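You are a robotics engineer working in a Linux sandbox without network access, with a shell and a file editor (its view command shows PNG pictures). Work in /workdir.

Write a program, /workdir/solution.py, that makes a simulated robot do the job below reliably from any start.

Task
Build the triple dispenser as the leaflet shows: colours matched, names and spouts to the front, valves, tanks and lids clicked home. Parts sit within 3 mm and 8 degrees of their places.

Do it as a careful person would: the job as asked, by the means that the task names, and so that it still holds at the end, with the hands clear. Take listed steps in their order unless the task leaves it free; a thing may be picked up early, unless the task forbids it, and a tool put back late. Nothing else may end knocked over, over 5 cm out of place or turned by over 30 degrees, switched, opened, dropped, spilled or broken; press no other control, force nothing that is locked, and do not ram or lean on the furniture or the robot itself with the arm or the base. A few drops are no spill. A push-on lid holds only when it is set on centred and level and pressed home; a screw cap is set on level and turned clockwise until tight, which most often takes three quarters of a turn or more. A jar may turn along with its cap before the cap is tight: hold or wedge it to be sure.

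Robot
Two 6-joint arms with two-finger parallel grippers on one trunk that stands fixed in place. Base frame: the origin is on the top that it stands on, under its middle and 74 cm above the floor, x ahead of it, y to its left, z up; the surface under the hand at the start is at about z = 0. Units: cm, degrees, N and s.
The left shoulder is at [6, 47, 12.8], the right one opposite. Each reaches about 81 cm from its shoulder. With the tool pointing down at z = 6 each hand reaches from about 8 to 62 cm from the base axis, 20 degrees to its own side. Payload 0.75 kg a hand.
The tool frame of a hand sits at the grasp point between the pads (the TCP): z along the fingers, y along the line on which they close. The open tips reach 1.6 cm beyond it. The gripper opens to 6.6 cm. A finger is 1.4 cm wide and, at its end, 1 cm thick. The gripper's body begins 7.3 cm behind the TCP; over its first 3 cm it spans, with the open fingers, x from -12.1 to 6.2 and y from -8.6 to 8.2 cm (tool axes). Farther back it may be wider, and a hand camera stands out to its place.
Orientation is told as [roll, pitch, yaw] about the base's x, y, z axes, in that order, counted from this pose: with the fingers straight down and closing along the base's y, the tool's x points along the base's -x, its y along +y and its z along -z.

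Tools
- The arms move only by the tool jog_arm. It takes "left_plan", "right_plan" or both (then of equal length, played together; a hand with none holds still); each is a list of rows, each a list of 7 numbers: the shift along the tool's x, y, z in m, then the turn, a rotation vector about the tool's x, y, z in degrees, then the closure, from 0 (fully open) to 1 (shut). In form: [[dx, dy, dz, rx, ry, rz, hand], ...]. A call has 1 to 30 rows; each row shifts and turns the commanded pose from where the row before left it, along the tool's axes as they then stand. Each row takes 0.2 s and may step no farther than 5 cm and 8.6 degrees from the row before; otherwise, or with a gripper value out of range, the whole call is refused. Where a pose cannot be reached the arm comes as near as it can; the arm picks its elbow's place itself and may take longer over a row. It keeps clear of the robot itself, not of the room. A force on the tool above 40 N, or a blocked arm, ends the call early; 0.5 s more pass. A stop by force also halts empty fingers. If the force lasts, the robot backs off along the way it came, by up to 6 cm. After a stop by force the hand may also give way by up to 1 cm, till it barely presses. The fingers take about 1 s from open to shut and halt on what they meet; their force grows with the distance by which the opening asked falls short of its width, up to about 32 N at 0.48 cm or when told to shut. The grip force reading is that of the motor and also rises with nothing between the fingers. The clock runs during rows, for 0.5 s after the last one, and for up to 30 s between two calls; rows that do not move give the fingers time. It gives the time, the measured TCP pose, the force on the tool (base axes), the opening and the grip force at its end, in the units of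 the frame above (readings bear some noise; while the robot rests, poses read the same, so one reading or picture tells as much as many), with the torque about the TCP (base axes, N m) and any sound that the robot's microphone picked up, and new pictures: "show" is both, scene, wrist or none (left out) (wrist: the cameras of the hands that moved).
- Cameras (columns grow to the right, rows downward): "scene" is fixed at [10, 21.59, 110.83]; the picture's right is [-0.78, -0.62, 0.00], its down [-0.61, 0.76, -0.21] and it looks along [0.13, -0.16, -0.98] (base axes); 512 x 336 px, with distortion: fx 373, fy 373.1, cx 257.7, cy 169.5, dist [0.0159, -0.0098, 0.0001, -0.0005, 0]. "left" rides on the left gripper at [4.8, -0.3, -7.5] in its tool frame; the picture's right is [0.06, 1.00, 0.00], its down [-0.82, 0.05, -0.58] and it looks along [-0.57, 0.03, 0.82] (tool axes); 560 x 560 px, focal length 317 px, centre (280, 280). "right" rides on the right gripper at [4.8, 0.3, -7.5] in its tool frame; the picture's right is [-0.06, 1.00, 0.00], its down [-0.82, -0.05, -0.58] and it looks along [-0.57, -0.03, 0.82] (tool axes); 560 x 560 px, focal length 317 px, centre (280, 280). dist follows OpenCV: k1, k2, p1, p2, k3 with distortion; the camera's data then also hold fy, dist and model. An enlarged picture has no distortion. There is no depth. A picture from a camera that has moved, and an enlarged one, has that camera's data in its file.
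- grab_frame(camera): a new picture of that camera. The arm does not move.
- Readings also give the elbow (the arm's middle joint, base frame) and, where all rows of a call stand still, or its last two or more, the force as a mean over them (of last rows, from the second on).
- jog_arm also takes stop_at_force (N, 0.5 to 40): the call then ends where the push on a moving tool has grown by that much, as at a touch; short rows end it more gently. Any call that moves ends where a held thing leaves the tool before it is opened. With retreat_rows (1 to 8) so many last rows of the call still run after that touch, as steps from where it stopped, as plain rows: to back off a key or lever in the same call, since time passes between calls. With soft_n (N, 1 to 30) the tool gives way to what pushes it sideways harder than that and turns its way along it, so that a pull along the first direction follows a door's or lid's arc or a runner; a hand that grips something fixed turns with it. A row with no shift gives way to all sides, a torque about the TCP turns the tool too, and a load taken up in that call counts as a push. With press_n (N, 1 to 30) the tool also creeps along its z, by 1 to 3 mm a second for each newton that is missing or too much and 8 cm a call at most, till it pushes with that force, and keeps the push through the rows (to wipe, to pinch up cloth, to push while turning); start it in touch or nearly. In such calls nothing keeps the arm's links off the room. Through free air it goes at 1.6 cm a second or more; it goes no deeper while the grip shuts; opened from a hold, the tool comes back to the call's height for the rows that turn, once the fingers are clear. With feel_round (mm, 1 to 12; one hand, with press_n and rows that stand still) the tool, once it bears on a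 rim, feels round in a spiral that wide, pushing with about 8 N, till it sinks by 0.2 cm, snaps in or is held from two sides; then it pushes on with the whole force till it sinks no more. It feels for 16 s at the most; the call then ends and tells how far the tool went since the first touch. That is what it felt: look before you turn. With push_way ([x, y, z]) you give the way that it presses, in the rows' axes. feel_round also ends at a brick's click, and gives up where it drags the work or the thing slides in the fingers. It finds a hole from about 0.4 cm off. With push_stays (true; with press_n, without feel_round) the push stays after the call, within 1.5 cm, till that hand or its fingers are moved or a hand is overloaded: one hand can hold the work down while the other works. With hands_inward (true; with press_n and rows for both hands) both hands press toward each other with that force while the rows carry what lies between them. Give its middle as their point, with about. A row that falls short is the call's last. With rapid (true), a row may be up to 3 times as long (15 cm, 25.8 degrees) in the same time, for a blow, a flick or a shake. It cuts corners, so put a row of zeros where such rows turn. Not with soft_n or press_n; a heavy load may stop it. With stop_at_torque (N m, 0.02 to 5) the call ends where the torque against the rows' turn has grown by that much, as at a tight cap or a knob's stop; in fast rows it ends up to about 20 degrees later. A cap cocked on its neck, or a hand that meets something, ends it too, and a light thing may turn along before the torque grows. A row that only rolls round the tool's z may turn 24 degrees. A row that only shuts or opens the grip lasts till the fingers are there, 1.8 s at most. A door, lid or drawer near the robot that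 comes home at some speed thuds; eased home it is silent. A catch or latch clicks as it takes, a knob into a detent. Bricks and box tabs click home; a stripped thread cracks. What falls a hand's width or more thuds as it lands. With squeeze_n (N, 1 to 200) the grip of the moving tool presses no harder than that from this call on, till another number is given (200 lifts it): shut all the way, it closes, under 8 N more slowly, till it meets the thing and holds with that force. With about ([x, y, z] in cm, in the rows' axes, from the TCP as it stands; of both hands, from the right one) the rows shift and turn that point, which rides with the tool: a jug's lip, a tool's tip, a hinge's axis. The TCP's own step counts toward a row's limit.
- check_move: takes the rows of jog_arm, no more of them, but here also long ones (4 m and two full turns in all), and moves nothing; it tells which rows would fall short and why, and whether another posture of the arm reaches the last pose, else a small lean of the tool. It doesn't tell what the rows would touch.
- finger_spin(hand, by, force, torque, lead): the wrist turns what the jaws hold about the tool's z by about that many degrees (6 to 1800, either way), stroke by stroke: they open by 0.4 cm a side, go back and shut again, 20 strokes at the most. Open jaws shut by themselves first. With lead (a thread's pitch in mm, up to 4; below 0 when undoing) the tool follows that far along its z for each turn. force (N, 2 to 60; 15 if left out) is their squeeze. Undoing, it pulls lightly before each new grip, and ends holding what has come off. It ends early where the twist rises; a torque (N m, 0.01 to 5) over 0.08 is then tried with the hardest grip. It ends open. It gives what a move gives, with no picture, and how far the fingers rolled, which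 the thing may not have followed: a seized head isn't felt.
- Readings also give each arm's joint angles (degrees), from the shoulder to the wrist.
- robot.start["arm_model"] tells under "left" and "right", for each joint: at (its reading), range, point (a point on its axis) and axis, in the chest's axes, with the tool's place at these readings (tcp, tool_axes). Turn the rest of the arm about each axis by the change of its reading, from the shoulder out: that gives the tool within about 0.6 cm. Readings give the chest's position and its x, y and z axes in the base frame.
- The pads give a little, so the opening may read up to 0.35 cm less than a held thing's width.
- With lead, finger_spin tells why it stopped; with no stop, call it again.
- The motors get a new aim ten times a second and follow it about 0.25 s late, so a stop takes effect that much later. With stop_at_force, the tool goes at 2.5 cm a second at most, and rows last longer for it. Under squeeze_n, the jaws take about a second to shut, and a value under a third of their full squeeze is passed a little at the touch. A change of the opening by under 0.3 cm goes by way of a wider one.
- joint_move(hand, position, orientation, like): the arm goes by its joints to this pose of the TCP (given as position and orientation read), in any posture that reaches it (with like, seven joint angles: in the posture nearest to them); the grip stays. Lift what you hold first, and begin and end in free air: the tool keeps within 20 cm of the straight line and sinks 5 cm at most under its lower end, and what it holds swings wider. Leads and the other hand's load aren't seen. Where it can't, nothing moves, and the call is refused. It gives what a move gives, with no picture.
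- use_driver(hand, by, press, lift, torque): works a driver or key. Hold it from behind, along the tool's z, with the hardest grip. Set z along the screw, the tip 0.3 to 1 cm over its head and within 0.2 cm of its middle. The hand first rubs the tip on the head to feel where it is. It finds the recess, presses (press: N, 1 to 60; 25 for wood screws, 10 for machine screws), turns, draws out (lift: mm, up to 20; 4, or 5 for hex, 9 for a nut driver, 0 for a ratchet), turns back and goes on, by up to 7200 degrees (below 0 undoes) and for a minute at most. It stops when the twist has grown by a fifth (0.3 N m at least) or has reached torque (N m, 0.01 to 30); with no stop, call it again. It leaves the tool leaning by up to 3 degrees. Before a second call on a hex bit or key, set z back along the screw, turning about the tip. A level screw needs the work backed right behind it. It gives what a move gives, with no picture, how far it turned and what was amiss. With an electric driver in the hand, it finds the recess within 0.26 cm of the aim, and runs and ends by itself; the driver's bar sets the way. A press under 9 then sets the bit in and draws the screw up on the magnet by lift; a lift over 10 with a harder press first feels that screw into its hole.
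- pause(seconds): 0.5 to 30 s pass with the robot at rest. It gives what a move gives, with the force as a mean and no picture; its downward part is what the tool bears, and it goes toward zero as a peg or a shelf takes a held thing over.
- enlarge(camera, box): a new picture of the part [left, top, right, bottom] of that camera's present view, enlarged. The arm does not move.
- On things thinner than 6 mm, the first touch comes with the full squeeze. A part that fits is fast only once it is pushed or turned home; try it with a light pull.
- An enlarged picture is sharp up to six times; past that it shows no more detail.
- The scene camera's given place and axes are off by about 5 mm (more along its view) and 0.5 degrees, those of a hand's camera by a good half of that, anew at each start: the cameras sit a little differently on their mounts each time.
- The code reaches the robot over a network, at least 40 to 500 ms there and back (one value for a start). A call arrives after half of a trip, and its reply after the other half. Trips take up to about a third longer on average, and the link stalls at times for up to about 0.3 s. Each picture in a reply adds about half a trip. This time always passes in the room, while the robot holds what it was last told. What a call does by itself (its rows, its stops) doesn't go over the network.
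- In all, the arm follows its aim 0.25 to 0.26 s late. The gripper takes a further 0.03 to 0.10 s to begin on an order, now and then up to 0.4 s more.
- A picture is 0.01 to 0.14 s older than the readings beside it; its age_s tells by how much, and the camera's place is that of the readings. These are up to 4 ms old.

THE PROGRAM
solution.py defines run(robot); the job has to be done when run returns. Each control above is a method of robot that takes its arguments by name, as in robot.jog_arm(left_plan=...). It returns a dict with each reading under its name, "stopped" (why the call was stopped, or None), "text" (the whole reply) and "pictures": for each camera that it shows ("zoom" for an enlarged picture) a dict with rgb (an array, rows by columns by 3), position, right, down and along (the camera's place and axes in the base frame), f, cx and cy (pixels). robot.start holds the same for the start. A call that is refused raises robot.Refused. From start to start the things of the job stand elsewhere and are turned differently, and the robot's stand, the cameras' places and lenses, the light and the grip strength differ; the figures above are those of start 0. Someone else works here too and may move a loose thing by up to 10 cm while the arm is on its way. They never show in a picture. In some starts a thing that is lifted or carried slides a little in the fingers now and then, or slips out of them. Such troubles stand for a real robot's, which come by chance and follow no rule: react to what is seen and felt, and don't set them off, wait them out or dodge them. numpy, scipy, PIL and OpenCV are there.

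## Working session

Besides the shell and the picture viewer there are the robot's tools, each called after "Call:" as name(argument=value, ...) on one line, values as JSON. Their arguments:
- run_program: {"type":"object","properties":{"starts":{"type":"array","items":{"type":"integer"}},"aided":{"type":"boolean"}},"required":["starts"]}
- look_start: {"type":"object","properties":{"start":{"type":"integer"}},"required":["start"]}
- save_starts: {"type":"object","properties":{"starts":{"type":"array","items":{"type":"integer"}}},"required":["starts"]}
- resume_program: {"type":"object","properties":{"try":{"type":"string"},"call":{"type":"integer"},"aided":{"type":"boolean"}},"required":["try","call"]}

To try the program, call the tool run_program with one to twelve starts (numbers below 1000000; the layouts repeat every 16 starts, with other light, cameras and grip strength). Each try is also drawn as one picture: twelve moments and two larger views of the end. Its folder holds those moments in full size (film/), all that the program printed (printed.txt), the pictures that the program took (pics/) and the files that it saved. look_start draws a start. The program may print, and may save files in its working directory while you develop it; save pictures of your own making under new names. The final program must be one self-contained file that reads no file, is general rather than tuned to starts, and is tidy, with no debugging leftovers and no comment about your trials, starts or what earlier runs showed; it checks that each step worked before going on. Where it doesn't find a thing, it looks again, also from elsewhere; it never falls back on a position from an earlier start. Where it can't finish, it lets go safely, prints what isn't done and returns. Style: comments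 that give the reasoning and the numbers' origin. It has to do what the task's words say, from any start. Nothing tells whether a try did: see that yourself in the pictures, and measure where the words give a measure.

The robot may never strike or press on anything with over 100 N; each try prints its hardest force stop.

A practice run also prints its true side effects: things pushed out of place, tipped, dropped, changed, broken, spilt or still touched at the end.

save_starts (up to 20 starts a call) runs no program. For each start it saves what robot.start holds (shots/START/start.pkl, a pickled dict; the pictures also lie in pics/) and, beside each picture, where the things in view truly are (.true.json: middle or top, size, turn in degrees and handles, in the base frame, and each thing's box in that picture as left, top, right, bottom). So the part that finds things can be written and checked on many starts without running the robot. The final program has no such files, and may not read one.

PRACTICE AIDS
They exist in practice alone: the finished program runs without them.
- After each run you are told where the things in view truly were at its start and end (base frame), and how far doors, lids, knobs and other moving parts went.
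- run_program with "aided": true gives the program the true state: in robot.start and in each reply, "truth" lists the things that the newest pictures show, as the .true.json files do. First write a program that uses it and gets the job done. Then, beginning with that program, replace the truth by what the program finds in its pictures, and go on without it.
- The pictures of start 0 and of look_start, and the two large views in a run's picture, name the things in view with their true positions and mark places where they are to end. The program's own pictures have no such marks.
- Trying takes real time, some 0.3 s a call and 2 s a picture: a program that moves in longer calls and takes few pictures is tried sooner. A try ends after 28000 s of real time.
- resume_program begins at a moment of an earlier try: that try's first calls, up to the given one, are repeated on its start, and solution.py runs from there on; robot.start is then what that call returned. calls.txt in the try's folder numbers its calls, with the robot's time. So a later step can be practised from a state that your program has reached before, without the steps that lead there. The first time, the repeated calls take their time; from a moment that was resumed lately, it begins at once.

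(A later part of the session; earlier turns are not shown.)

Call:
run_program(starts=[214,215,216,217,218,219,220,221,222,223,224,225])

```text
start 214: the program ran to its end; ended at 1368 s after 721 calls; force stops 0; side effects: none; picture: runs/064_start214/film.png
truly, at the start (base frame, cm): name plate middle [21.3, 1.8, 1.2], turned 176.0 degrees; rubber seal middle [21.4, -14.1, 0.5], turned 20.0 degrees; strainer middle [62.9, -25.4, 1.5], turned -171.0 degrees; name plate middle [14.0, -7.1, 1.2], turned -82.0 degrees; rubber seal middle [22.0, -3.5, 0.5], turned -147.0 degrees; strainer middle [44.5, 2.5, 1.5], turned -62.0 degrees; name plate middle [59.2, -17.5, 1.2], turned 41.0 degrees; rubber seal middle [44.2, 11.0, 0.5], turned 52.0 degrees; strainer middle [31.0, -25.8, 1.5], turned -126.0 degrees; dosing valve middle [34.2, 40.4, 2.6], turned -105.0 degrees; dispenser tank middle [39.7, 29.1, 4.0], turned -65.0 degrees; tank lid middle [37.8, -44.0, 1.2], turned 33.0 degrees; dosing valve middle [23.3, 19.3, 2.6], turned -84.0 degrees; dispenser tank middle [47.2, 38.1, 4.0], turned -124.0 degrees; tank lid middle [45.0, -14.1, 1.2], turned -109.0 degrees; dosing valve middle [26.4, 28.2, 2.6], turned -104.0 degrees
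truly, at the end (base frame, cm): name plate middle [27.3, 8.5, 1.8], turned -90.0 degrees; name plate middle [27.3, 0.0, 1.8], turned -90.0 degrees; rubber seal middle [36.5, 0.0, 6.9], turned -106.0 degrees; strainer middle [36.5, 8.4, 14.1], turned -81.0 degrees; name plate middle [27.3, -8.5, 1.8], turned -90.0 degrees; rubber seal middle [36.5, 8.5, 6.9], turned -28.0 degrees; dosing valve middle [35.2, 8.5, 5.4], turned -90.0 degrees; dispenser tank middle [36.5, 8.5, 10.4], turned -105.0 degrees; tank lid middle [36.5, 8.5, 14.8], turned 28.0 degrees; dosing valve middle [35.2, 0.0, 5.4], turned -90.0 degrees; dispenser tank middle [36.5, 0.0, 10.4], turned -164.0 degrees; tank lid middle [36.5, 0.0, 14.8], turned -146.0 degrees; dosing valve middle [35.2, -8.5, 5.4], turned -90.0 degrees; dispenser tank middle [36.5, -8.5, 10.4], turned 147.0 degrees; tank lid middle [36.5, -8.5, 14.8], turned 114.0 degrees
base [36.49  0.17 -0.03  0.09] n 18 least 17 fronts? 1 t 110.8
The dispenser is built.
!pla c124 ; <green plate is not where it was.>; b.lid r-32 x3 | TOPl . . . . snap .
owed 0 cpu 208

start 215: the program ran to its end; ended at 1024 s after 652 calls; force stops 0; side effects: none; picture: runs/064_start215/film.png
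truly, at the start (base frame, cm): name plate middle [41.3, -1.7, 1.2], turned 35.0 degrees; rubber seal middle [54.4, 49.4, 0.5], turned 102.0 degrees; strainer middle [18.9, -25.4, 1.5], turned -148.0 degrees; name plate middle [39.6, -17.1, 1.2], turned -85.0 degrees; rubber seal middle [49.1, 40.0, 0.5], turned -53.0 degrees; strainer middle [42.2, 16.5, 1.5], turned -70.0 degrees; name plate middle [53.7, -23.6, 1.2], turned 4.0 degrees; rubber seal middle [34.0, 50.5, 0.5], turned 107.0 degrees; strainer middle [23.6, -4.8, 1.5], turned -179.0 degrees; dosing valve middle [19.5, 52.2, 2.6], turned -107.0 degrees; dispenser tank middle [33.5, 41.5, 4.0], turned -85.0 degrees; tank lid middle [36.0, -26.0, 1.2], turned -84.0 degrees; dosing valve middle [21.8, 34.7, 2.6], turned -66.0 degrees; dispenser tank middle [34.8, 59.5, 4.0], turned -91.0 degrees; tank lid middle [31.9, -5.5, 1.2], turned -83.0 degrees; dosing valve middle [23.0, 44.3, 2.6], turned -97.0 degrees
truly, at the end (base frame, cm): name plate middle [22.3, 23.5, 1.8], turned -90.0 degrees; name plate middle [22.3, 15.0, 1.8], turned -90.0 degrees; rubber seal middle [31.5, 23.5, 6.9], turned 127.0 degrees; strainer middle [31.5, 15.1, 14.1], turned -94.0 degrees; name plate middle [22.3, 6.5, 1.8], turned -90.0 degrees; dosing valve middle [30.2, 23.5, 5.4], turned -90.0 degrees; dispenser tank middle [31.5, 23.5, 10.4], turned -109.0 degrees; tank lid middle [31.5, 23.5, 14.8], turned -4.0 degrees; dosing valve middle [30.2, 15.0, 5.4], turned -90.0 degrees; dispenser tank middle [31.5, 15.0, 10.4], turned -168.0 degrees; tank lid middle [31.5, 15.0, 14.8], turned -62.0 degrees; dosing valve middle [30.2, 6.5, 5.4], turned -90.0 degrees; dispenser tank middle [31.5, 6.5, 10.4], turned -144.0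 degrees; tank lid middle [31.5, 6.5, 14.9], turned -19.0 degrees
base [31.60 15.36 -0.04  0.58] n 18 least 16 fronts? 0 t 91.5
The dispenser is built.
g.val l0 wedge1 snap
owed 0 cpu 191

start 216: the program ran to its end; ended at 1065 s after 663 calls; force stops 0; side effects: none; picture: runs/064_start216/film.png
truly, at the start (base frame, cm): name plate middle [22.6, 15.8, 1.2], turned -23.0 degrees; rubber seal middle [44.4, 14.3, 0.5], turned 138.0 degrees; strainer middle [51.4, 22.3, 1.5], turned 1.0 degrees; name plate middle [50.8, -24.7, 1.2], turned 159.0 degrees; rubber seal middle [47.7, 56.3, 0.5], turned -58.0 degrees; strainer middle [16.6, -5.8, 1.5], turned 77.0 degrees; name plate middle [21.2, 3.1, 1.2], turned -40.0 degrees; rubber seal middle [44.9, 20.4, 0.5], turned -51.0 degrees; strainer middle [16.5, -14.9, 1.5], turned 121.0 degrees; dosing valve middle [31.6, 52.1, 2.6], turned -84.0 degrees; dispenser tank middle [39.9, 46.9, 4.0], turned -78.0 degrees; tank lid middle [33.3, -20.4, 1.2], turned -42.0 degrees; dosing valve middle [18.3, 32.9, 2.6], turned -102.0 degrees; dispenser tank middle [59.8, 42.8, 4.0], turned -105.0 degrees; tank lid middle [46.7, 3.5, 1.2], turned 59.0 degrees; dosing valve middle [27.9, 41.0, 2.6], turned -80.0 degrees
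truly, at the end (base frame, cm): name plate middle [27.3, 23.5, 1.8], turned -89.0 degrees; name plate middle [27.3, 15.0, 1.8], turned -90.0 degrees; name plate middle [27.3, 6.5, 1.8], turned -90.0 degrees; rubber seal middle [36.5, 23.5, 6.9], turned -113.0 degrees; dosing valve middle [35.2, 23.5, 5.4], turned -90.0 degrees; dispenser tank middle [36.5, 23.5, 10.4], turned -104.0 degrees; tank lid middle [36.5, 23.5, 14.9], turned 38.0 degrees; dosing valve middle [35.2, 15.0, 5.4], turned -90.0 degrees; dispenser tank middle [36.5, 15.0, 10.4], turned -132.0 degrees; tank lid middle [36.5, 15.0, 14.8], turned 81.0 degrees; dosing valve middle [35.2, 6.5, 5.4], turned -90.0 degrees; dispenser tank middle [36.5, 6.5, 10.4], turned 158.0 degrees; tank lid middle [36.5, 6.5, 14.8], turned 177.0 degrees
base [36.33 15.54 -0.08  0.30] n 18 least 18 fronts? 1 t 96.3
The dispenser is built.
!tan c316 ; <blue tank is not where it was.>; o.tan l0 | TOPt snap, pop . PINCHv snap
owed 0 cpu 181

start 217: the program ran to its end; ended at 1145 s after 763 calls; force stops 0; side effects: none; picture: runs/064_start217/film.png
truly, at the start (base frame, cm): name plate middle [12.8, -19.1, 1.2], turned 150.0 degrees; rubber seal middle [25.1, 43.2, 0.5], turned -89.0 degrees; strainer middle [23.0, -6.3, 1.5], turned 94.0 degrees; name plate middle [14.9, 11.2, 1.2], turned 158.0 degrees; rubber seal middle [37.8, 20.8, 0.5], turned -171.0 degrees; strainer middle [25.0, -24.3, 1.5], turned 62.0 degrees; name plate middle [51.0, -26.4, 1.2], turned 9.0 degrees; rubber seal middle [53.1, 44.7, 0.5], turned -74.0 degrees; strainer middle [42.0, 10.0, 1.5], turned -102.0 degrees; dosing valve middle [28.5, 54.3, 2.6], turned 157.0 degrees; dispenser tank middle [52.1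, 38.6, 4.0], turned -4.0 degrees; tank lid middle [41.5, -30.6, 1.2], turned -176.0 degrees; dosing valve middle [17.6, 36.0, 2.6], turned -80.0 degrees; dispenser tank middle [40.4, 49.9, 4.0], turned -109.0 degrees; tank lid middle [41.0, -4.8, 1.2], turned -107.0 degrees; dosing valve middle [28.2, 36.2, 2.6], turned -57.0 degrees
truly, at the end (base frame, cm): name plate middle [22.3, 23.5, 1.8], turned -90.0 degrees; name plate middle [22.3, 15.0, 1.8], turned -90.0 degrees; name plate middle [22.3, 6.5, 1.8], turned -90.0 degrees; rubber seal middle [31.5, 6.5, 6.9], turned 146.0 degrees; dosing valve middle [30.2, 23.5, 5.4], turned -90.0 degrees; dispenser tank middle [31.5, 23.5, 10.4], turned -43.0 degrees; tank lid middle [31.5, 23.5, 14.8], turned -76.0 degrees; dosing valve middle [30.2, 15.0, 5.4], turned -90.0 degrees; dispenser tank middle [31.5, 15.0, 10.4], turned -168.0 degrees; tank lid middle [31.5, 15.0, 14.9], turned -95.0 degrees; dosing valve middle [30.2, 6.5, 5.4], turned -90.0 degrees; dispenser tank middle [31.5, 6.5, 10.4], turned -145.0 degrees; tank lid middle [31.5, 6.5, 14.8], turned -42.0 degrees
base [31.58 15.03 -0.09  0.08] n 18 least 18 fronts? 0 t 96.6
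The dispenser is built.
o.pla r0 wedge1; b.lid l0 | TOPl . . . . snap, pop, pop . PINCHv snap PINCHt snap, pop PINCHv snap
owed 0 cpu 196

start 218: the program ran to its end; ended at 1650 s after 1043 calls; force stops 0; side effects: none; picture: runs/064_start218/film.png
truly, at the start (base frame, cm): name plate middle [49.9, -11.7, 1.2], turned -57.0 degrees; rubber seal middle [51.3, -1.4, 0.5], turned -23.0 degrees; strainer middle [44.2, -0.2, 1.5], turned -130.0 degrees; name plate middle [62.6, -30.4, 1.2], turned 174.0 degrees; rubber seal middle [31.7, 33.7, 0.5], turned 176.0 degrees; strainer middle [14.1, -8.3, 1.5], turned 142.0 degrees; name plate middle [23.1, -4.1, 1.2], turned 67.0 degrees; rubber seal middle [46.4, 16.1, 0.5], turned -177.0 degrees; strainer middle [35.9, -50.2, 1.5], turned 23.0 degrees; dosing valve middle [18.2, 32.6, 2.6], turned -102.0 degrees; dispenser tank middle [39.8, 21.3, 4.0], turned -84.0 degrees; tank lid middle [49.9, -30.2, 1.2], turned -53.0 degrees; dosing valve middle [19.4, 9.3, 2.6], turned -139.0 degrees; dispenser tank middle [46.3, 29.1, 4.0], turned -79.0 degrees; tank lid middle [38.3, -19.0, 1.2], turned 133.0 degrees; dosing valve middle [18.1, 19.2, 2.6], turned 17.0 degrees
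truly, at the end (base frame, cm): name plate middle [27.3, 8.5, 1.8], turned -90.0 degrees; rubber seal middle [36.5, -8.5, 6.9], turned 20.0 degrees; strainer middle [36.5, 0.0, 14.1], turned 168.0 degrees; name plate middle [27.3, 0.0, 1.8], turned -90.0 degrees; name plate middle [27.3, -8.4, 1.8], turned -89.0 degrees; rubber seal middle [36.4, 0.0, 6.9], turned -157.0 degrees; dosing valve middle [35.2, 8.5, 5.4], turned -90.0 degrees; dispenser tank middle [36.5, 8.5, 10.4], turned -111.0 degrees; tank lid middle [36.5, 8.5, 14.8], turned -69.0 degrees; dosing valve middle [35.2, 0.0, 5.4], turned -90.0 degrees; dispenser tank middle [36.5, 0.0, 10.4], turned -119.0 degrees; tank lid middle [36.5, 0.0, 14.8], turned 153.0 degrees; dosing valve middle [35.2, -8.5, 5.4], turned -90.0 degrees; dispenser tank middle [36.5, -8.5, 10.4], turned -27.0 degrees; tank lid middle [36.5, -8.5, 14.8], turned -83.0 degrees
base [36.14 -0.50  0.01 -0.85] n 18 least 16 fronts? 1 t 94.5
The dispenser is built.
g.val l-8 wedge1 snap; !val c226 ; <orange valve has slipped.>; X0; !str c365 ; <strainer is not where it was.>; o.tan l-32 x4 wedge0 pop snap wedge1 | PINCHv pop snap pop PINCHv snap PINCHv pop snap PINCHv PINCHv pop snap PINCHv PINCHv PINCHv pop snap PINCHv PINCHv pop snap PINCHv pop snap PINCHv OWED; str l0 | PINCHv pop snap PINCHv pop snap PINCHv pop snap PINCHv PINCHv PINCHv pop snap PINCHv PINCHv PINCHv TOPt . snap .; g.lid r-8 | TOPl . . . . snap, pop . PINCHv snap
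owed 0 cpu 262

start 219: the program ran to its end; ended at 1160 s after 737 calls; force stops 0; side effects: none; picture: runs/064_start219/film.png
truly, at the start (base frame, cm): name plate middle [17.8, -23.3, 1.2], turned 150.0 degrees; rubber seal middle [53.9, 3.9, 0.5], turned -169.0 degrees; strainer middle [49.8, -16.3, 1.5], turned -50.0 degrees; name plate middle [53.0, -25.2, 1.2], turned -170.0 degrees; strainer middle [16.0, 2.0, 1.5], turned 50.0 degrees; name plate middle [24.6, -20.6, 1.2], turned 104.0 degrees; rubber seal middle [52.5, 17.2, 0.5], turned 21.0 degrees; strainer middle [46.5, 0.8, 1.5], turned 20.0 degrees; dosing valve middle [30.9, 50.6, 2.6], turned 137.0 degrees; dispenser tank middle [54.5, 39.5, 4.0], turned -112.0 degrees; tank lid middle [44.1, -35.7, 1.2], turned -118.0 degrees; dosing valve middle [33.2, 29.0, 2.6], turned -62.0 degrees; dispenser tank middle [46.5, 50.1, 4.0], turned -101.0 degrees; tank lid middle [36.1, -11.5, 1.2], turned 175.0 degrees; dosing valve middle [31.6, 39.4, 2.6], turned -82.0 degrees; dispenser tank middle [43.0, 31.3, 4.0], turned -107.0 degrees
truly, at the end (base frame, cm): name plate middle [27.3, 18.5, 1.8], turned -90.0 degrees; rubber seal middle [36.5, 1.5, 6.9], turned 150.0 degrees; strainer middle [36.6, 1.5, 14.1], turned -33.0 degrees; name plate middle [27.3, 10.0, 1.8], turned -90.0 degrees; name plate middle [27.3, 1.5, 1.8], turned -90.0 degrees; strainer middle [36.5, 10.1, 14.1], turned -25.0 degrees; dosing valve middle [35.2, 18.5, 5.4], turned -90.0 degrees; dispenser tank middle [36.5, 18.5, 10.4], turned -140.0 degrees; tank lid middle [36.5, 18.5, 14.8], turned -17.0 degrees; dosing valve middle [35.2, 10.0, 5.4], turned -90.0 degrees; dispenser tank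 middle [36.5, 10.0, 10.4], turned -142.0 degrees; tank lid middle [36.5, 10.0, 14.9], turned -125.0 degrees; dosing valve middle [35.2, 1.5, 5.4], turned -90.0 degrees; dispenser tank middle [36.5, 1.5, 10.4], turned -154.0 degrees; tank lid middle [36.5, 1.5, 14.8], turned -98.0 degrees
base [36.78  9.74 -0.11 -0.74] n 17 least 14 fronts? 1 t 95.5
The dispenser is built.
!pla c65 ; X0; g.pla r-16 x2 wedge1; X0; sea l-24 pop wedge1 snap
owed 0 cpu 220

start 220: the program ran to its end; ended at 1302 s after 718 calls; force stops 0; side effects: none; picture: runs/064_start220/film.png
truly, at the start (base frame, cm): name plate middle [17.5, 3.0, 1.2], turned -28.0 degrees; rubber seal middle [25.0, 48.5, 0.5], turned 35.0 degrees; strainer middle [50.3, 24.6, 1.5], turned -146.0 degrees; name plate middle [54.1, -11.5, 1.2], turned -109.0 degrees; rubber seal middle [43.5, 23.2, 0.5], turned -110.0 degrees; strainer middle [45.4, 1.8, 1.5], turned -66.0 degrees; name plate middle [23.6, -10.6, 1.2], turned -144.0 degrees; rubber seal middle [21.0, 21.3, 0.5], turned -178.0 degrees; strainer middle [35.1, -21.1, 1.5], turned -72.0 degrees; dosing valve middle [21.7, 37.0, 2.6], turned -4.0 degrees; dispenser tank middle [57.3, 36.2, 4.0], turned -86.0 degrees; tank lid middle [50.7, -29.9, 1.2], turned -25.0 degrees; dosing valve middle [30.9, 30.5, 2.6], turned -103.0 degrees; dispenser tank middle [54.5, 47.3, 4.0], turned -63.0 degrees; tank lid middle [31.9, -9.7, 1.2], turned -67.0 degrees; dosing valve middle [30.3, 39.6, 2.6], turned -79.0 degrees
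truly, at the end (base frame, cm): name plate middle [27.3, 18.5, 1.8], turned -90.0 degrees; name plate middle [27.3, 10.0, 1.8], turned -90.0 degrees; rubber seal middle [36.5, 1.5, 6.9], turned 165.0 degrees; strainer middle [36.5, 10.1, 14.1], turned -104.0 degrees; name plate middle [27.3, 1.5, 1.8], turned -90.0 degrees; dosing valve middle [35.2, 18.5, 5.4], turned -90.0 degrees; dispenser tank middle [36.5, 18.5, 10.4], turned -120.0 degrees; tank lid middle [36.5, 18.5, 14.8], turned 71.0 degrees; dosing valve middle [35.2, 10.0, 5.4], turned -90.0 degrees; dispenser tank middle [36.5, 10.0, 10.4], turned -123.0 degrees; tank lid middle [36.5, 10.0, 14.8], turned -106.0 degrees; dosing valve middle [35.2, 1.5, 5.4], turned -90.0 degrees; dispenser tank middle [36.5, 1.5, 10.4], turned -154.0 degrees; tank lid middle [36.5, 1.5, 14.8], turned -125.0 degrees
base [36.56  9.62 -0.07 -0.38] n 18 least 20 fronts? 0 t 113.2
The dispenser is built.
!val c208 ; <left arm ended early: out of reach, >; str r-40 pop | PINCHv snap; o.lid r-16 | TOPl . . . . . snap, pop . PINCHv snap
owed 0 cpu 197

start 221: the program ran to its end; ended at 1189 s after 665 calls; force stops 0; side effects: none; picture: runs/064_start221/film.png
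truly, at the start (base frame, cm): name plate middle [43.3, 13.6, 1.2], turned -69.0 degrees; rubber seal middle [53.4, -2.1, 0.5], turned -44.0 degrees; strainer middle [48.5, -9.3, 1.5], turned 121.0 degrees; name plate middle [56.3, -18.7, 1.2], turned 40.0 degrees; rubber seal middle [48.9, 22.4, 0.5], turned -58.0 degrees; strainer middle [53.0, -34.3, 1.5], turned -77.0 degrees; name plate middle [47.0, -26.5, 1.2], turned 141.0 degrees; rubber seal middle [53.0, 28.5, 0.5], turned 157.0 degrees; strainer middle [46.0, 3.6, 1.5], turned 178.0 degrees; dosing valve middle [23.9, 47.5, 2.6], turned -80.0 degrees; dispenser tank middle [40.8, 42.3, 4.0], turned -4.0 degrees; tank lid middle [27.4, -18.0, 1.2], turned 84.0 degrees; dosing valve middle [32.2, 31.1, 2.6], turned -66.0 degrees; dispenser tank middle [51.3, 48.7, 4.0], turned 9.0 degrees; tank lid middle [39.8, -10.7, 1.2], turned -81.0 degrees; dosing valve middle [17.7, 28.5, 2.6], turned -62.0 degrees
truly, at the end (base frame, cm): name plate middle [27.3, 18.5, 1.8], turned -90.0 degrees; rubber seal middle [36.5, 1.5, 6.9], turned -22.0 degrees; name plate middle [27.3, 10.0, 1.8], turned -90.0 degrees; name plate middle [27.3, 1.5, 1.8], turned -90.0 degrees; strainer middle [36.5, 18.5, 14.1], turned 157.0 degrees; dosing valve middle [35.2, 18.5, 5.4], turned -90.0 degrees; dispenser tank middle [36.5, 18.5, 10.4], turned -41.0 degrees; tank lid middle [36.5, 18.5, 14.8], turned 105.0 degrees; dosing valve middle [35.2, 10.0, 5.4], turned -90.0 degrees; dispenser tank middle [36.5, 10.0, 10.4], turned -47.0 degrees; tank lid middle [36.5, 10.0, 14.8], turned -119.0 degrees; dosing valve middle [35.2, 1.5, 5.4], turned -90.0 degrees; dispenser tank middle [36.5, 1.5, 10.4], turned -106.0 degrees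; tank lid middle [36.5, 1.5, 14.8], turned -37.0 degrees
base [36.21 10.16 -0.02  0.31] n 18 least 14 fronts? 0 t 105.5
The dispenser is built.
sea l0 wedge1; g.lid r-40 pop, pop wedge1 | TOPl . . . . . snap, snap, snap .
owed 0 cpu 181

start 222: the program ran to its end; ended at 1282 s after 752 calls; force stops 0; side effects: none; picture: runs/064_start222/film.png
truly, at the start (base frame, cm): name plate middle [15.1, -24.1, 1.2], turned -147.0 degrees; rubber seal middle [40.6, 28.3, 0.5], turned -116.0 degrees; strainer middle [46.2, 16.9, 1.5], turned 22.0 degrees; name plate middle [42.3, -16.9, 1.2], turned 66.0 degrees; rubber seal middle [11.9, 35.0, 0.5], turned -78.0 degrees; strainer middle [57.7, -28.2, 1.5], turned -150.0 degrees; name plate middle [44.9, 2.1, 1.2], turned -71.0 degrees; rubber seal middle [58.1, 47.8, 0.5], turned 65.0 degrees; strainer middle [19.5, -5.0, 1.5], turned -97.0 degrees; dosing valve middle [25.8, 50.2, 2.6], turned -136.0 degrees; dispenser tank middle [42.0, 37.5, 4.0], turned -177.0 degrees; tank lid middle [43.5, -36.8, 1.2], turned 82.0 degrees; dosing valve middle [24.8, 27.8, 2.6], turned -59.0 degrees; dispenser tank middle [46.9, 47.7, 4.0], turned -87.0 degrees; tank lid middle [35.2, -13.8, 1.2], turned 34.0 degrees; dosing valve middle [30.8, 38.3, 2.6], turned -82.0 degrees
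truly, at the end (base frame, cm): name plate middle [27.3, 18.5, 1.8], turned -90.0 degrees; name plate middle [27.3, 10.0, 1.8], turned -90.0 degrees; name plate middle [27.3, 1.5, 1.8], turned -90.0 degrees; strainer middle [36.5, 18.5, 14.1], turned -55.0 degrees; dosing valve middle [35.2, 18.5, 5.4], turned -90.0 degrees; dispenser tank middle [36.5, 18.5, 10.4], turned 167.0 degrees; tank lid middle [36.5, 18.5, 14.8], turned -179.0 degrees; dosing valve middle [35.2, 10.0, 5.4], turned -90.0 degrees; dispenser tank middle [36.5, 10.0, 10.4], turned -102.0 degrees; tank lid middle [36.5, 10.0, 14.9], turned 56.0 degrees; dosing valve middle [35.2, 1.5, 5.4], turned -90.0 degrees; dispenser tank middle [36.5, 1.5, 10.4], turned -161.0 degrees; tank lid middle [36.5, 1.5, 14.8], turned 114.0 degrees
base [36.98 10.12 -0.10  0.54] n 18 least 12 fronts? 0 t 96.8
The dispenser is built.
sea l16 wedge1; !tan c372 ; X90; X0
owed 0 cpu 236

start 223: the program ran to its end; ended at 1096 s after 735 calls; force stops 0; side effects: none; picture: runs/064_start223/film.png
truly, at the start (base frame, cm): name plate middle [44.7, 4.0, 1.2], turned 117.0 degrees; rubber seal middle [39.5, 3.4, 0.5], turned -15.0 degrees; strainer middle [12.9, 10.2, 1.5], turned -65.0 degrees; name plate middle [46.2, -26.1, 1.2], turned -56.0 degrees; rubber seal middle [43.2, 22.0, 0.5], turned 27.0 degrees; strainer middle [26.4, -26.0, 1.5], turned -171.0 degrees; name plate middle [57.2, -13.1, 1.2], turned 23.0 degrees; rubber seal middle [51.1, 44.6, 0.5], turned 177.0 degrees; strainer middle [19.8, -18.2, 1.5], turned 87.0 degrees; dosing valve middle [34.9, 56.4, 2.6], turned 133.0 degrees; dispenser tank middle [35.9, 41.4, 4.0], turned -92.0 degrees; tank lid middle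 [33.3, -23.2, 1.2], turned -90.0 degrees; dosing valve middle [12.8, 32.7, 2.6], turned -90.0 degrees; dispenser tank middle [47.8, 51.1, 4.0], turned -98.0 degrees; tank lid middle [40.9, -4.6, 1.2], turned -84.0 degrees; dosing valve middle [19.8, 47.3, 2.6], turned -121.0 degrees
truly, at the end (base frame, cm): name plate middle [22.3, 23.5, 1.8], turned -90.0 degrees; name plate middle [22.3, 15.0, 1.8], turned -90.0 degrees; name plate middle [22.3, 6.6, 1.8], turned -90.0 degrees; rubber seal middle [31.5, 6.6, 6.9], turned -164.0 degrees; dosing valve middle [30.2, 23.5, 5.4], turned -90.0 degrees; dispenser tank middle [31.5, 23.5, 10.4], turned -127.0 degrees; tank lid middle [31.5, 23.5, 14.8], turned -6.0 degrees; dosing valve middle [30.2, 15.0, 5.4], turned -90.0 degrees; dispenser tank middle [31.5, 15.0, 10.4], turned -161.0 degrees; tank lid middle [31.5, 15.0, 14.9], turned -74.0 degrees; dosing valve middle [30.2, 6.5, 5.4], turned -90.0 degrees; dispenser tank middle [31.5, 6.5, 10.4], turned -129.0 degrees; tank lid middle [31.5, 6.5, 14.8], turned 46.0 degrees
base [32.09 14.75 -0.04  0.53] n 18 least 17 fronts? 0 t 90.8
The dispenser is built.
g.pla r-24 x3; b.pla l-8 ease18>8; !val c229 ; <there is no room for hand at gre>
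owed 0 cpu 205

start 224: the program ran to its end; ended at 1275 s after 711 calls; force stops 0; side effects: none; picture: runs/064_start224/film.png
truly, at the start (base frame, cm): name plate middle [15.7, -16.6, 1.2], turned 131.0 degrees; rubber seal middle [16.5, 18.6, 0.5], turned 110.0 degrees; strainer middle [23.8, 10.5, 1.5], turned 38.0 degrees; name plate middle [49.3, -20.2, 1.2], turned -143.0 degrees; rubber seal middle [49.0, 7.9, 0.5], turned -74.0 degrees; strainer middle [49.9, -0.7, 1.5], turned -83.0 degrees; name plate middle [52.6, -6.6, 1.2], turned -10.0 degrees; rubber seal middle [32.6, 40.7, 0.5], turned -85.0 degrees; strainer middle [38.5, -18.6, 1.5], turned -115.0 degrees; dosing valve middle [31.1, 49.5, 2.6], turned 72.0 degrees; dispenser tank middle [40.4, 32.2, 4.0], turned -92.0 degrees; tank lid middle [38.9, -28.6, 1.2], turned 55.0 degrees; dosing valve middle [30.9, 30.4, 2.6], turned -95.0 degrees; dispenser tank middle [51.8, 42.2, 4.0], turned -171.0 degrees; tank lid middle [41.2, -9.5, 1.2], turned -82.0 degrees; dosing valve middle [40.6, 40.3, 2.6], turned -96.0 degrees
truly, at the end (base frame, cm): name plate middle [27.3, 18.5, 1.8], turned -90.0 degrees; name plate middle [27.3, 10.0, 1.8], turned -90.0 degrees; rubber seal middle [36.5, 1.5, 6.9], turned -95.0 degrees; name plate middle [27.3, 1.5, 1.8], turned -90.0 degrees; dosing valve middle [35.2, 18.5, 5.4], turned -90.0 degrees; dispenser tank middle [36.5, 18.5, 10.4], turned -107.0 degrees; tank lid middle [36.5, 18.5, 14.8], turned 150.0 degrees; dosing valve middle [35.2, 10.0, 5.4], turned -90.0 degrees; dispenser tank middle [36.5, 10.0, 10.4], turned 130.0 degrees; tank lid middle [36.5, 10.0, 14.8], turned -121.0 degrees; dosing valve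 middle [35.2, 1.5, 5.4], turned -90.0 degrees; dispenser tank middle [36.5, 1.5, 10.4], turned -140.0 degrees; tank lid middle [36.5, 1.5, 14.8], turned -99.0 degrees
base [36.29 10.28 -0.06  0.44] n 18 least 17 fronts? 2 t 109.2
The dispenser is built.
!pla c123 ; <blue plate is not where it was.>; b.pla l0 wedge1; sea l0 pop wedge1 | PINCHv snap
owed 0 cpu 224

start 225: the program ran to its end; ended at 1223 s after 658 calls; force stops 0; side effects: none; picture: runs/064_start225/film.png
truly, at the start (base frame, cm): name plate middle [16.1, -18.5, 1.2], turned 119.0 degrees; rubber seal middle [39.6, 12.6, 0.5], turned 169.0 degrees; strainer middle [20.7, -26.2, 1.5], turned -81.0 degrees; name plate middle [11.8, -29.9, 1.2], turned -66.0 degrees; rubber seal middle [28.7, 42.5, 0.5], turned 70.0 degrees; strainer middle [44.3, -15.2, 1.5], turned -53.0 degrees; name plate middle [28.1, -16.0, 1.2], turned 112.0 degrees; rubber seal middle [44.1, 44.1, 0.5], turned 79.0 degrees; strainer middle [56.9, -20.2, 1.5], turned 43.0 degrees; dosing valve middle [26.4, 50.3, 2.6], turned 126.0 degrees; dispenser tank middle [40.8, 33.2, 4.0], turned -65.0 degrees; tank lid middle [46.6, -33.4, 1.2], turned -57.0 degrees; dosing valve middle [31.5, 24.4, 2.6], turned -70.0 degrees; dispenser tank middle [55.1, 39.7, 4.0], turned 177.0 degrees; tank lid middle [36.6, -16.0, 1.2], turned -91.0 degrees; dosing valve middle [21.9, 35.2, 2.6], turned -110.0 degrees
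truly, at the end (base frame, cm): name plate middle [22.3, 13.5, 1.8], turned -90.0 degrees; name plate middle [22.3, 5.0, 1.8], turned -90.0 degrees; strainer middle [31.5, 5.0, 14.1], turned -41.0 degrees; name plate middle [22.3, -3.5, 1.8], turned -90.0 degrees; rubber seal middle [31.5, -3.5, 6.9], turned 17.0 degrees; dosing valve middle [30.2, 13.5, 5.4], turned -90.0 degrees; dispenser tank middle [31.5, 13.5, 10.4], turned -105.0 degrees; tank lid middle [31.5, 13.5, 14.9], turned 43.0 degrees; dosing valve middle [30.2, 5.0, 5.4], turned -90.0 degrees; dispenser tank middle [31.5, 5.0, 10.4], turned 117.0 degrees; tank lid middle [31.5, 5.0, 14.8], turned -110.0 degrees; dosing valve middle [30.2, -3.5, 5.4], turned -90.0 degrees; dispenser tank middle [31.5, -3.5, 10.4], turned -111.0 degrees; tank lid middle [31.5, -3.5, 14.8], turned -40.0 degrees
base [31.54  4.93 -0.07  0.24] n 18 least 15 fronts? 2 t 108.7
The dispenser is built.
!val c211 ; <orange valve is not where it was.>; o.lid r0 wedge1 | TOPl . . . . snap .
owed 0 cpu 208
```

```bash
cd /workdir && ls && wc -l src/*.py && cat build.py mk.sh ed.py
```

```text
an1.pkl
an1.py
an1.txt
an2.py
an3.py
an4.py
an5.py
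an6.py
an7.py
ba.pkl
ba.py
ba2.pkl
ba2.py
base0.pkl
bases.pkl
build.py
cal.pkl
cal_base.py
cal_fing.py
cal_fing2.py
capv.py
chk.py
dbg.py
detail.txt
dev
e.py
ed.py
ends.py
fv.py
hv.py
hv2.py
lv.py
mk.sh
montage.py
nw.py
pics
pj.py
plan_test.py
ps.pkl
ps.py
push.json
rect.py
resume.txt
runs
seq.py
shots
sim.py
solution.py
solution_v6.py
src
src_v1
src_v2
src_v3
src_v4
src_v5
src_v6
src_v7
st1.py
st2.py
start0
t.py
t1.py
t179.py
t2.py
t3.py
t4.py
tl.py
tl2.py
ts.py
tt.py
tv.py
tv2.py
v
    89 src/10_geom.py
   149 src/20_models.py
   247 src/30_vision.py
   390 src/40_arm.py
   289 src/50_eye.py
   200 src/55_fallen.py
   356 src/60_plan.py
   230 src/70_scene.py
   307 src/80_job.py
   340 src/90_build.py
    10 src/99_run.py
  2607 total
import glob,sys
# usage: build.py [dev script] : src/*.py (without 9x files when a dev script is given) -> solution.py
files=sorted(glob.glob('/workdir/src/*.py'))
if len(sys.argv)>1: files=[f for f in files if not f.split('/')[-1].startswith('99')]+sys.argv[1:]
open('/workdir/solution.py','w').write(''.join(open(f).read() for f in files))
compile(open('/workdir/solution.py').read(),'solution.py','exec')
#!/bin/bash
# mk.sh [dev files]: dev build + offline smoke check
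cd /workdir; cat dev/full.py "$@" > dev/x.py; python3 build.py dev/x.py || exit 1
mkdir -p /tmp/mock; cd /tmp/mock; python3 - <<'P'
import pickle,runpy,glob
st=pickle.load(open(sorted(glob.glob('/workdir/shots/*/start.pkl'))[0],'rb'))
class R:
    start=st
    class Refused(Exception): pass
    def __getattr__(s,n): return lambda **k: dict(st,stopped=None,text='')
runpy.run_path('/workdir/solution.py')['run'](R())
P
def sub(f,a,b):
    f='/workdir/'+f; s=open(f).read(); assert s.count(a)==1,(f,s.count(a),a); open(f,'w').write(s.replace(a,b))
def between(f,a,b,new):
    f='/workdir/'+f; s=open(f).read(); assert s.count(a)==1,(f,s.count(a),a); i=s.index(a); j=s.index(b,i) if b else len(s); open(f,'w').write(s[:i]+new+s[j:])
```

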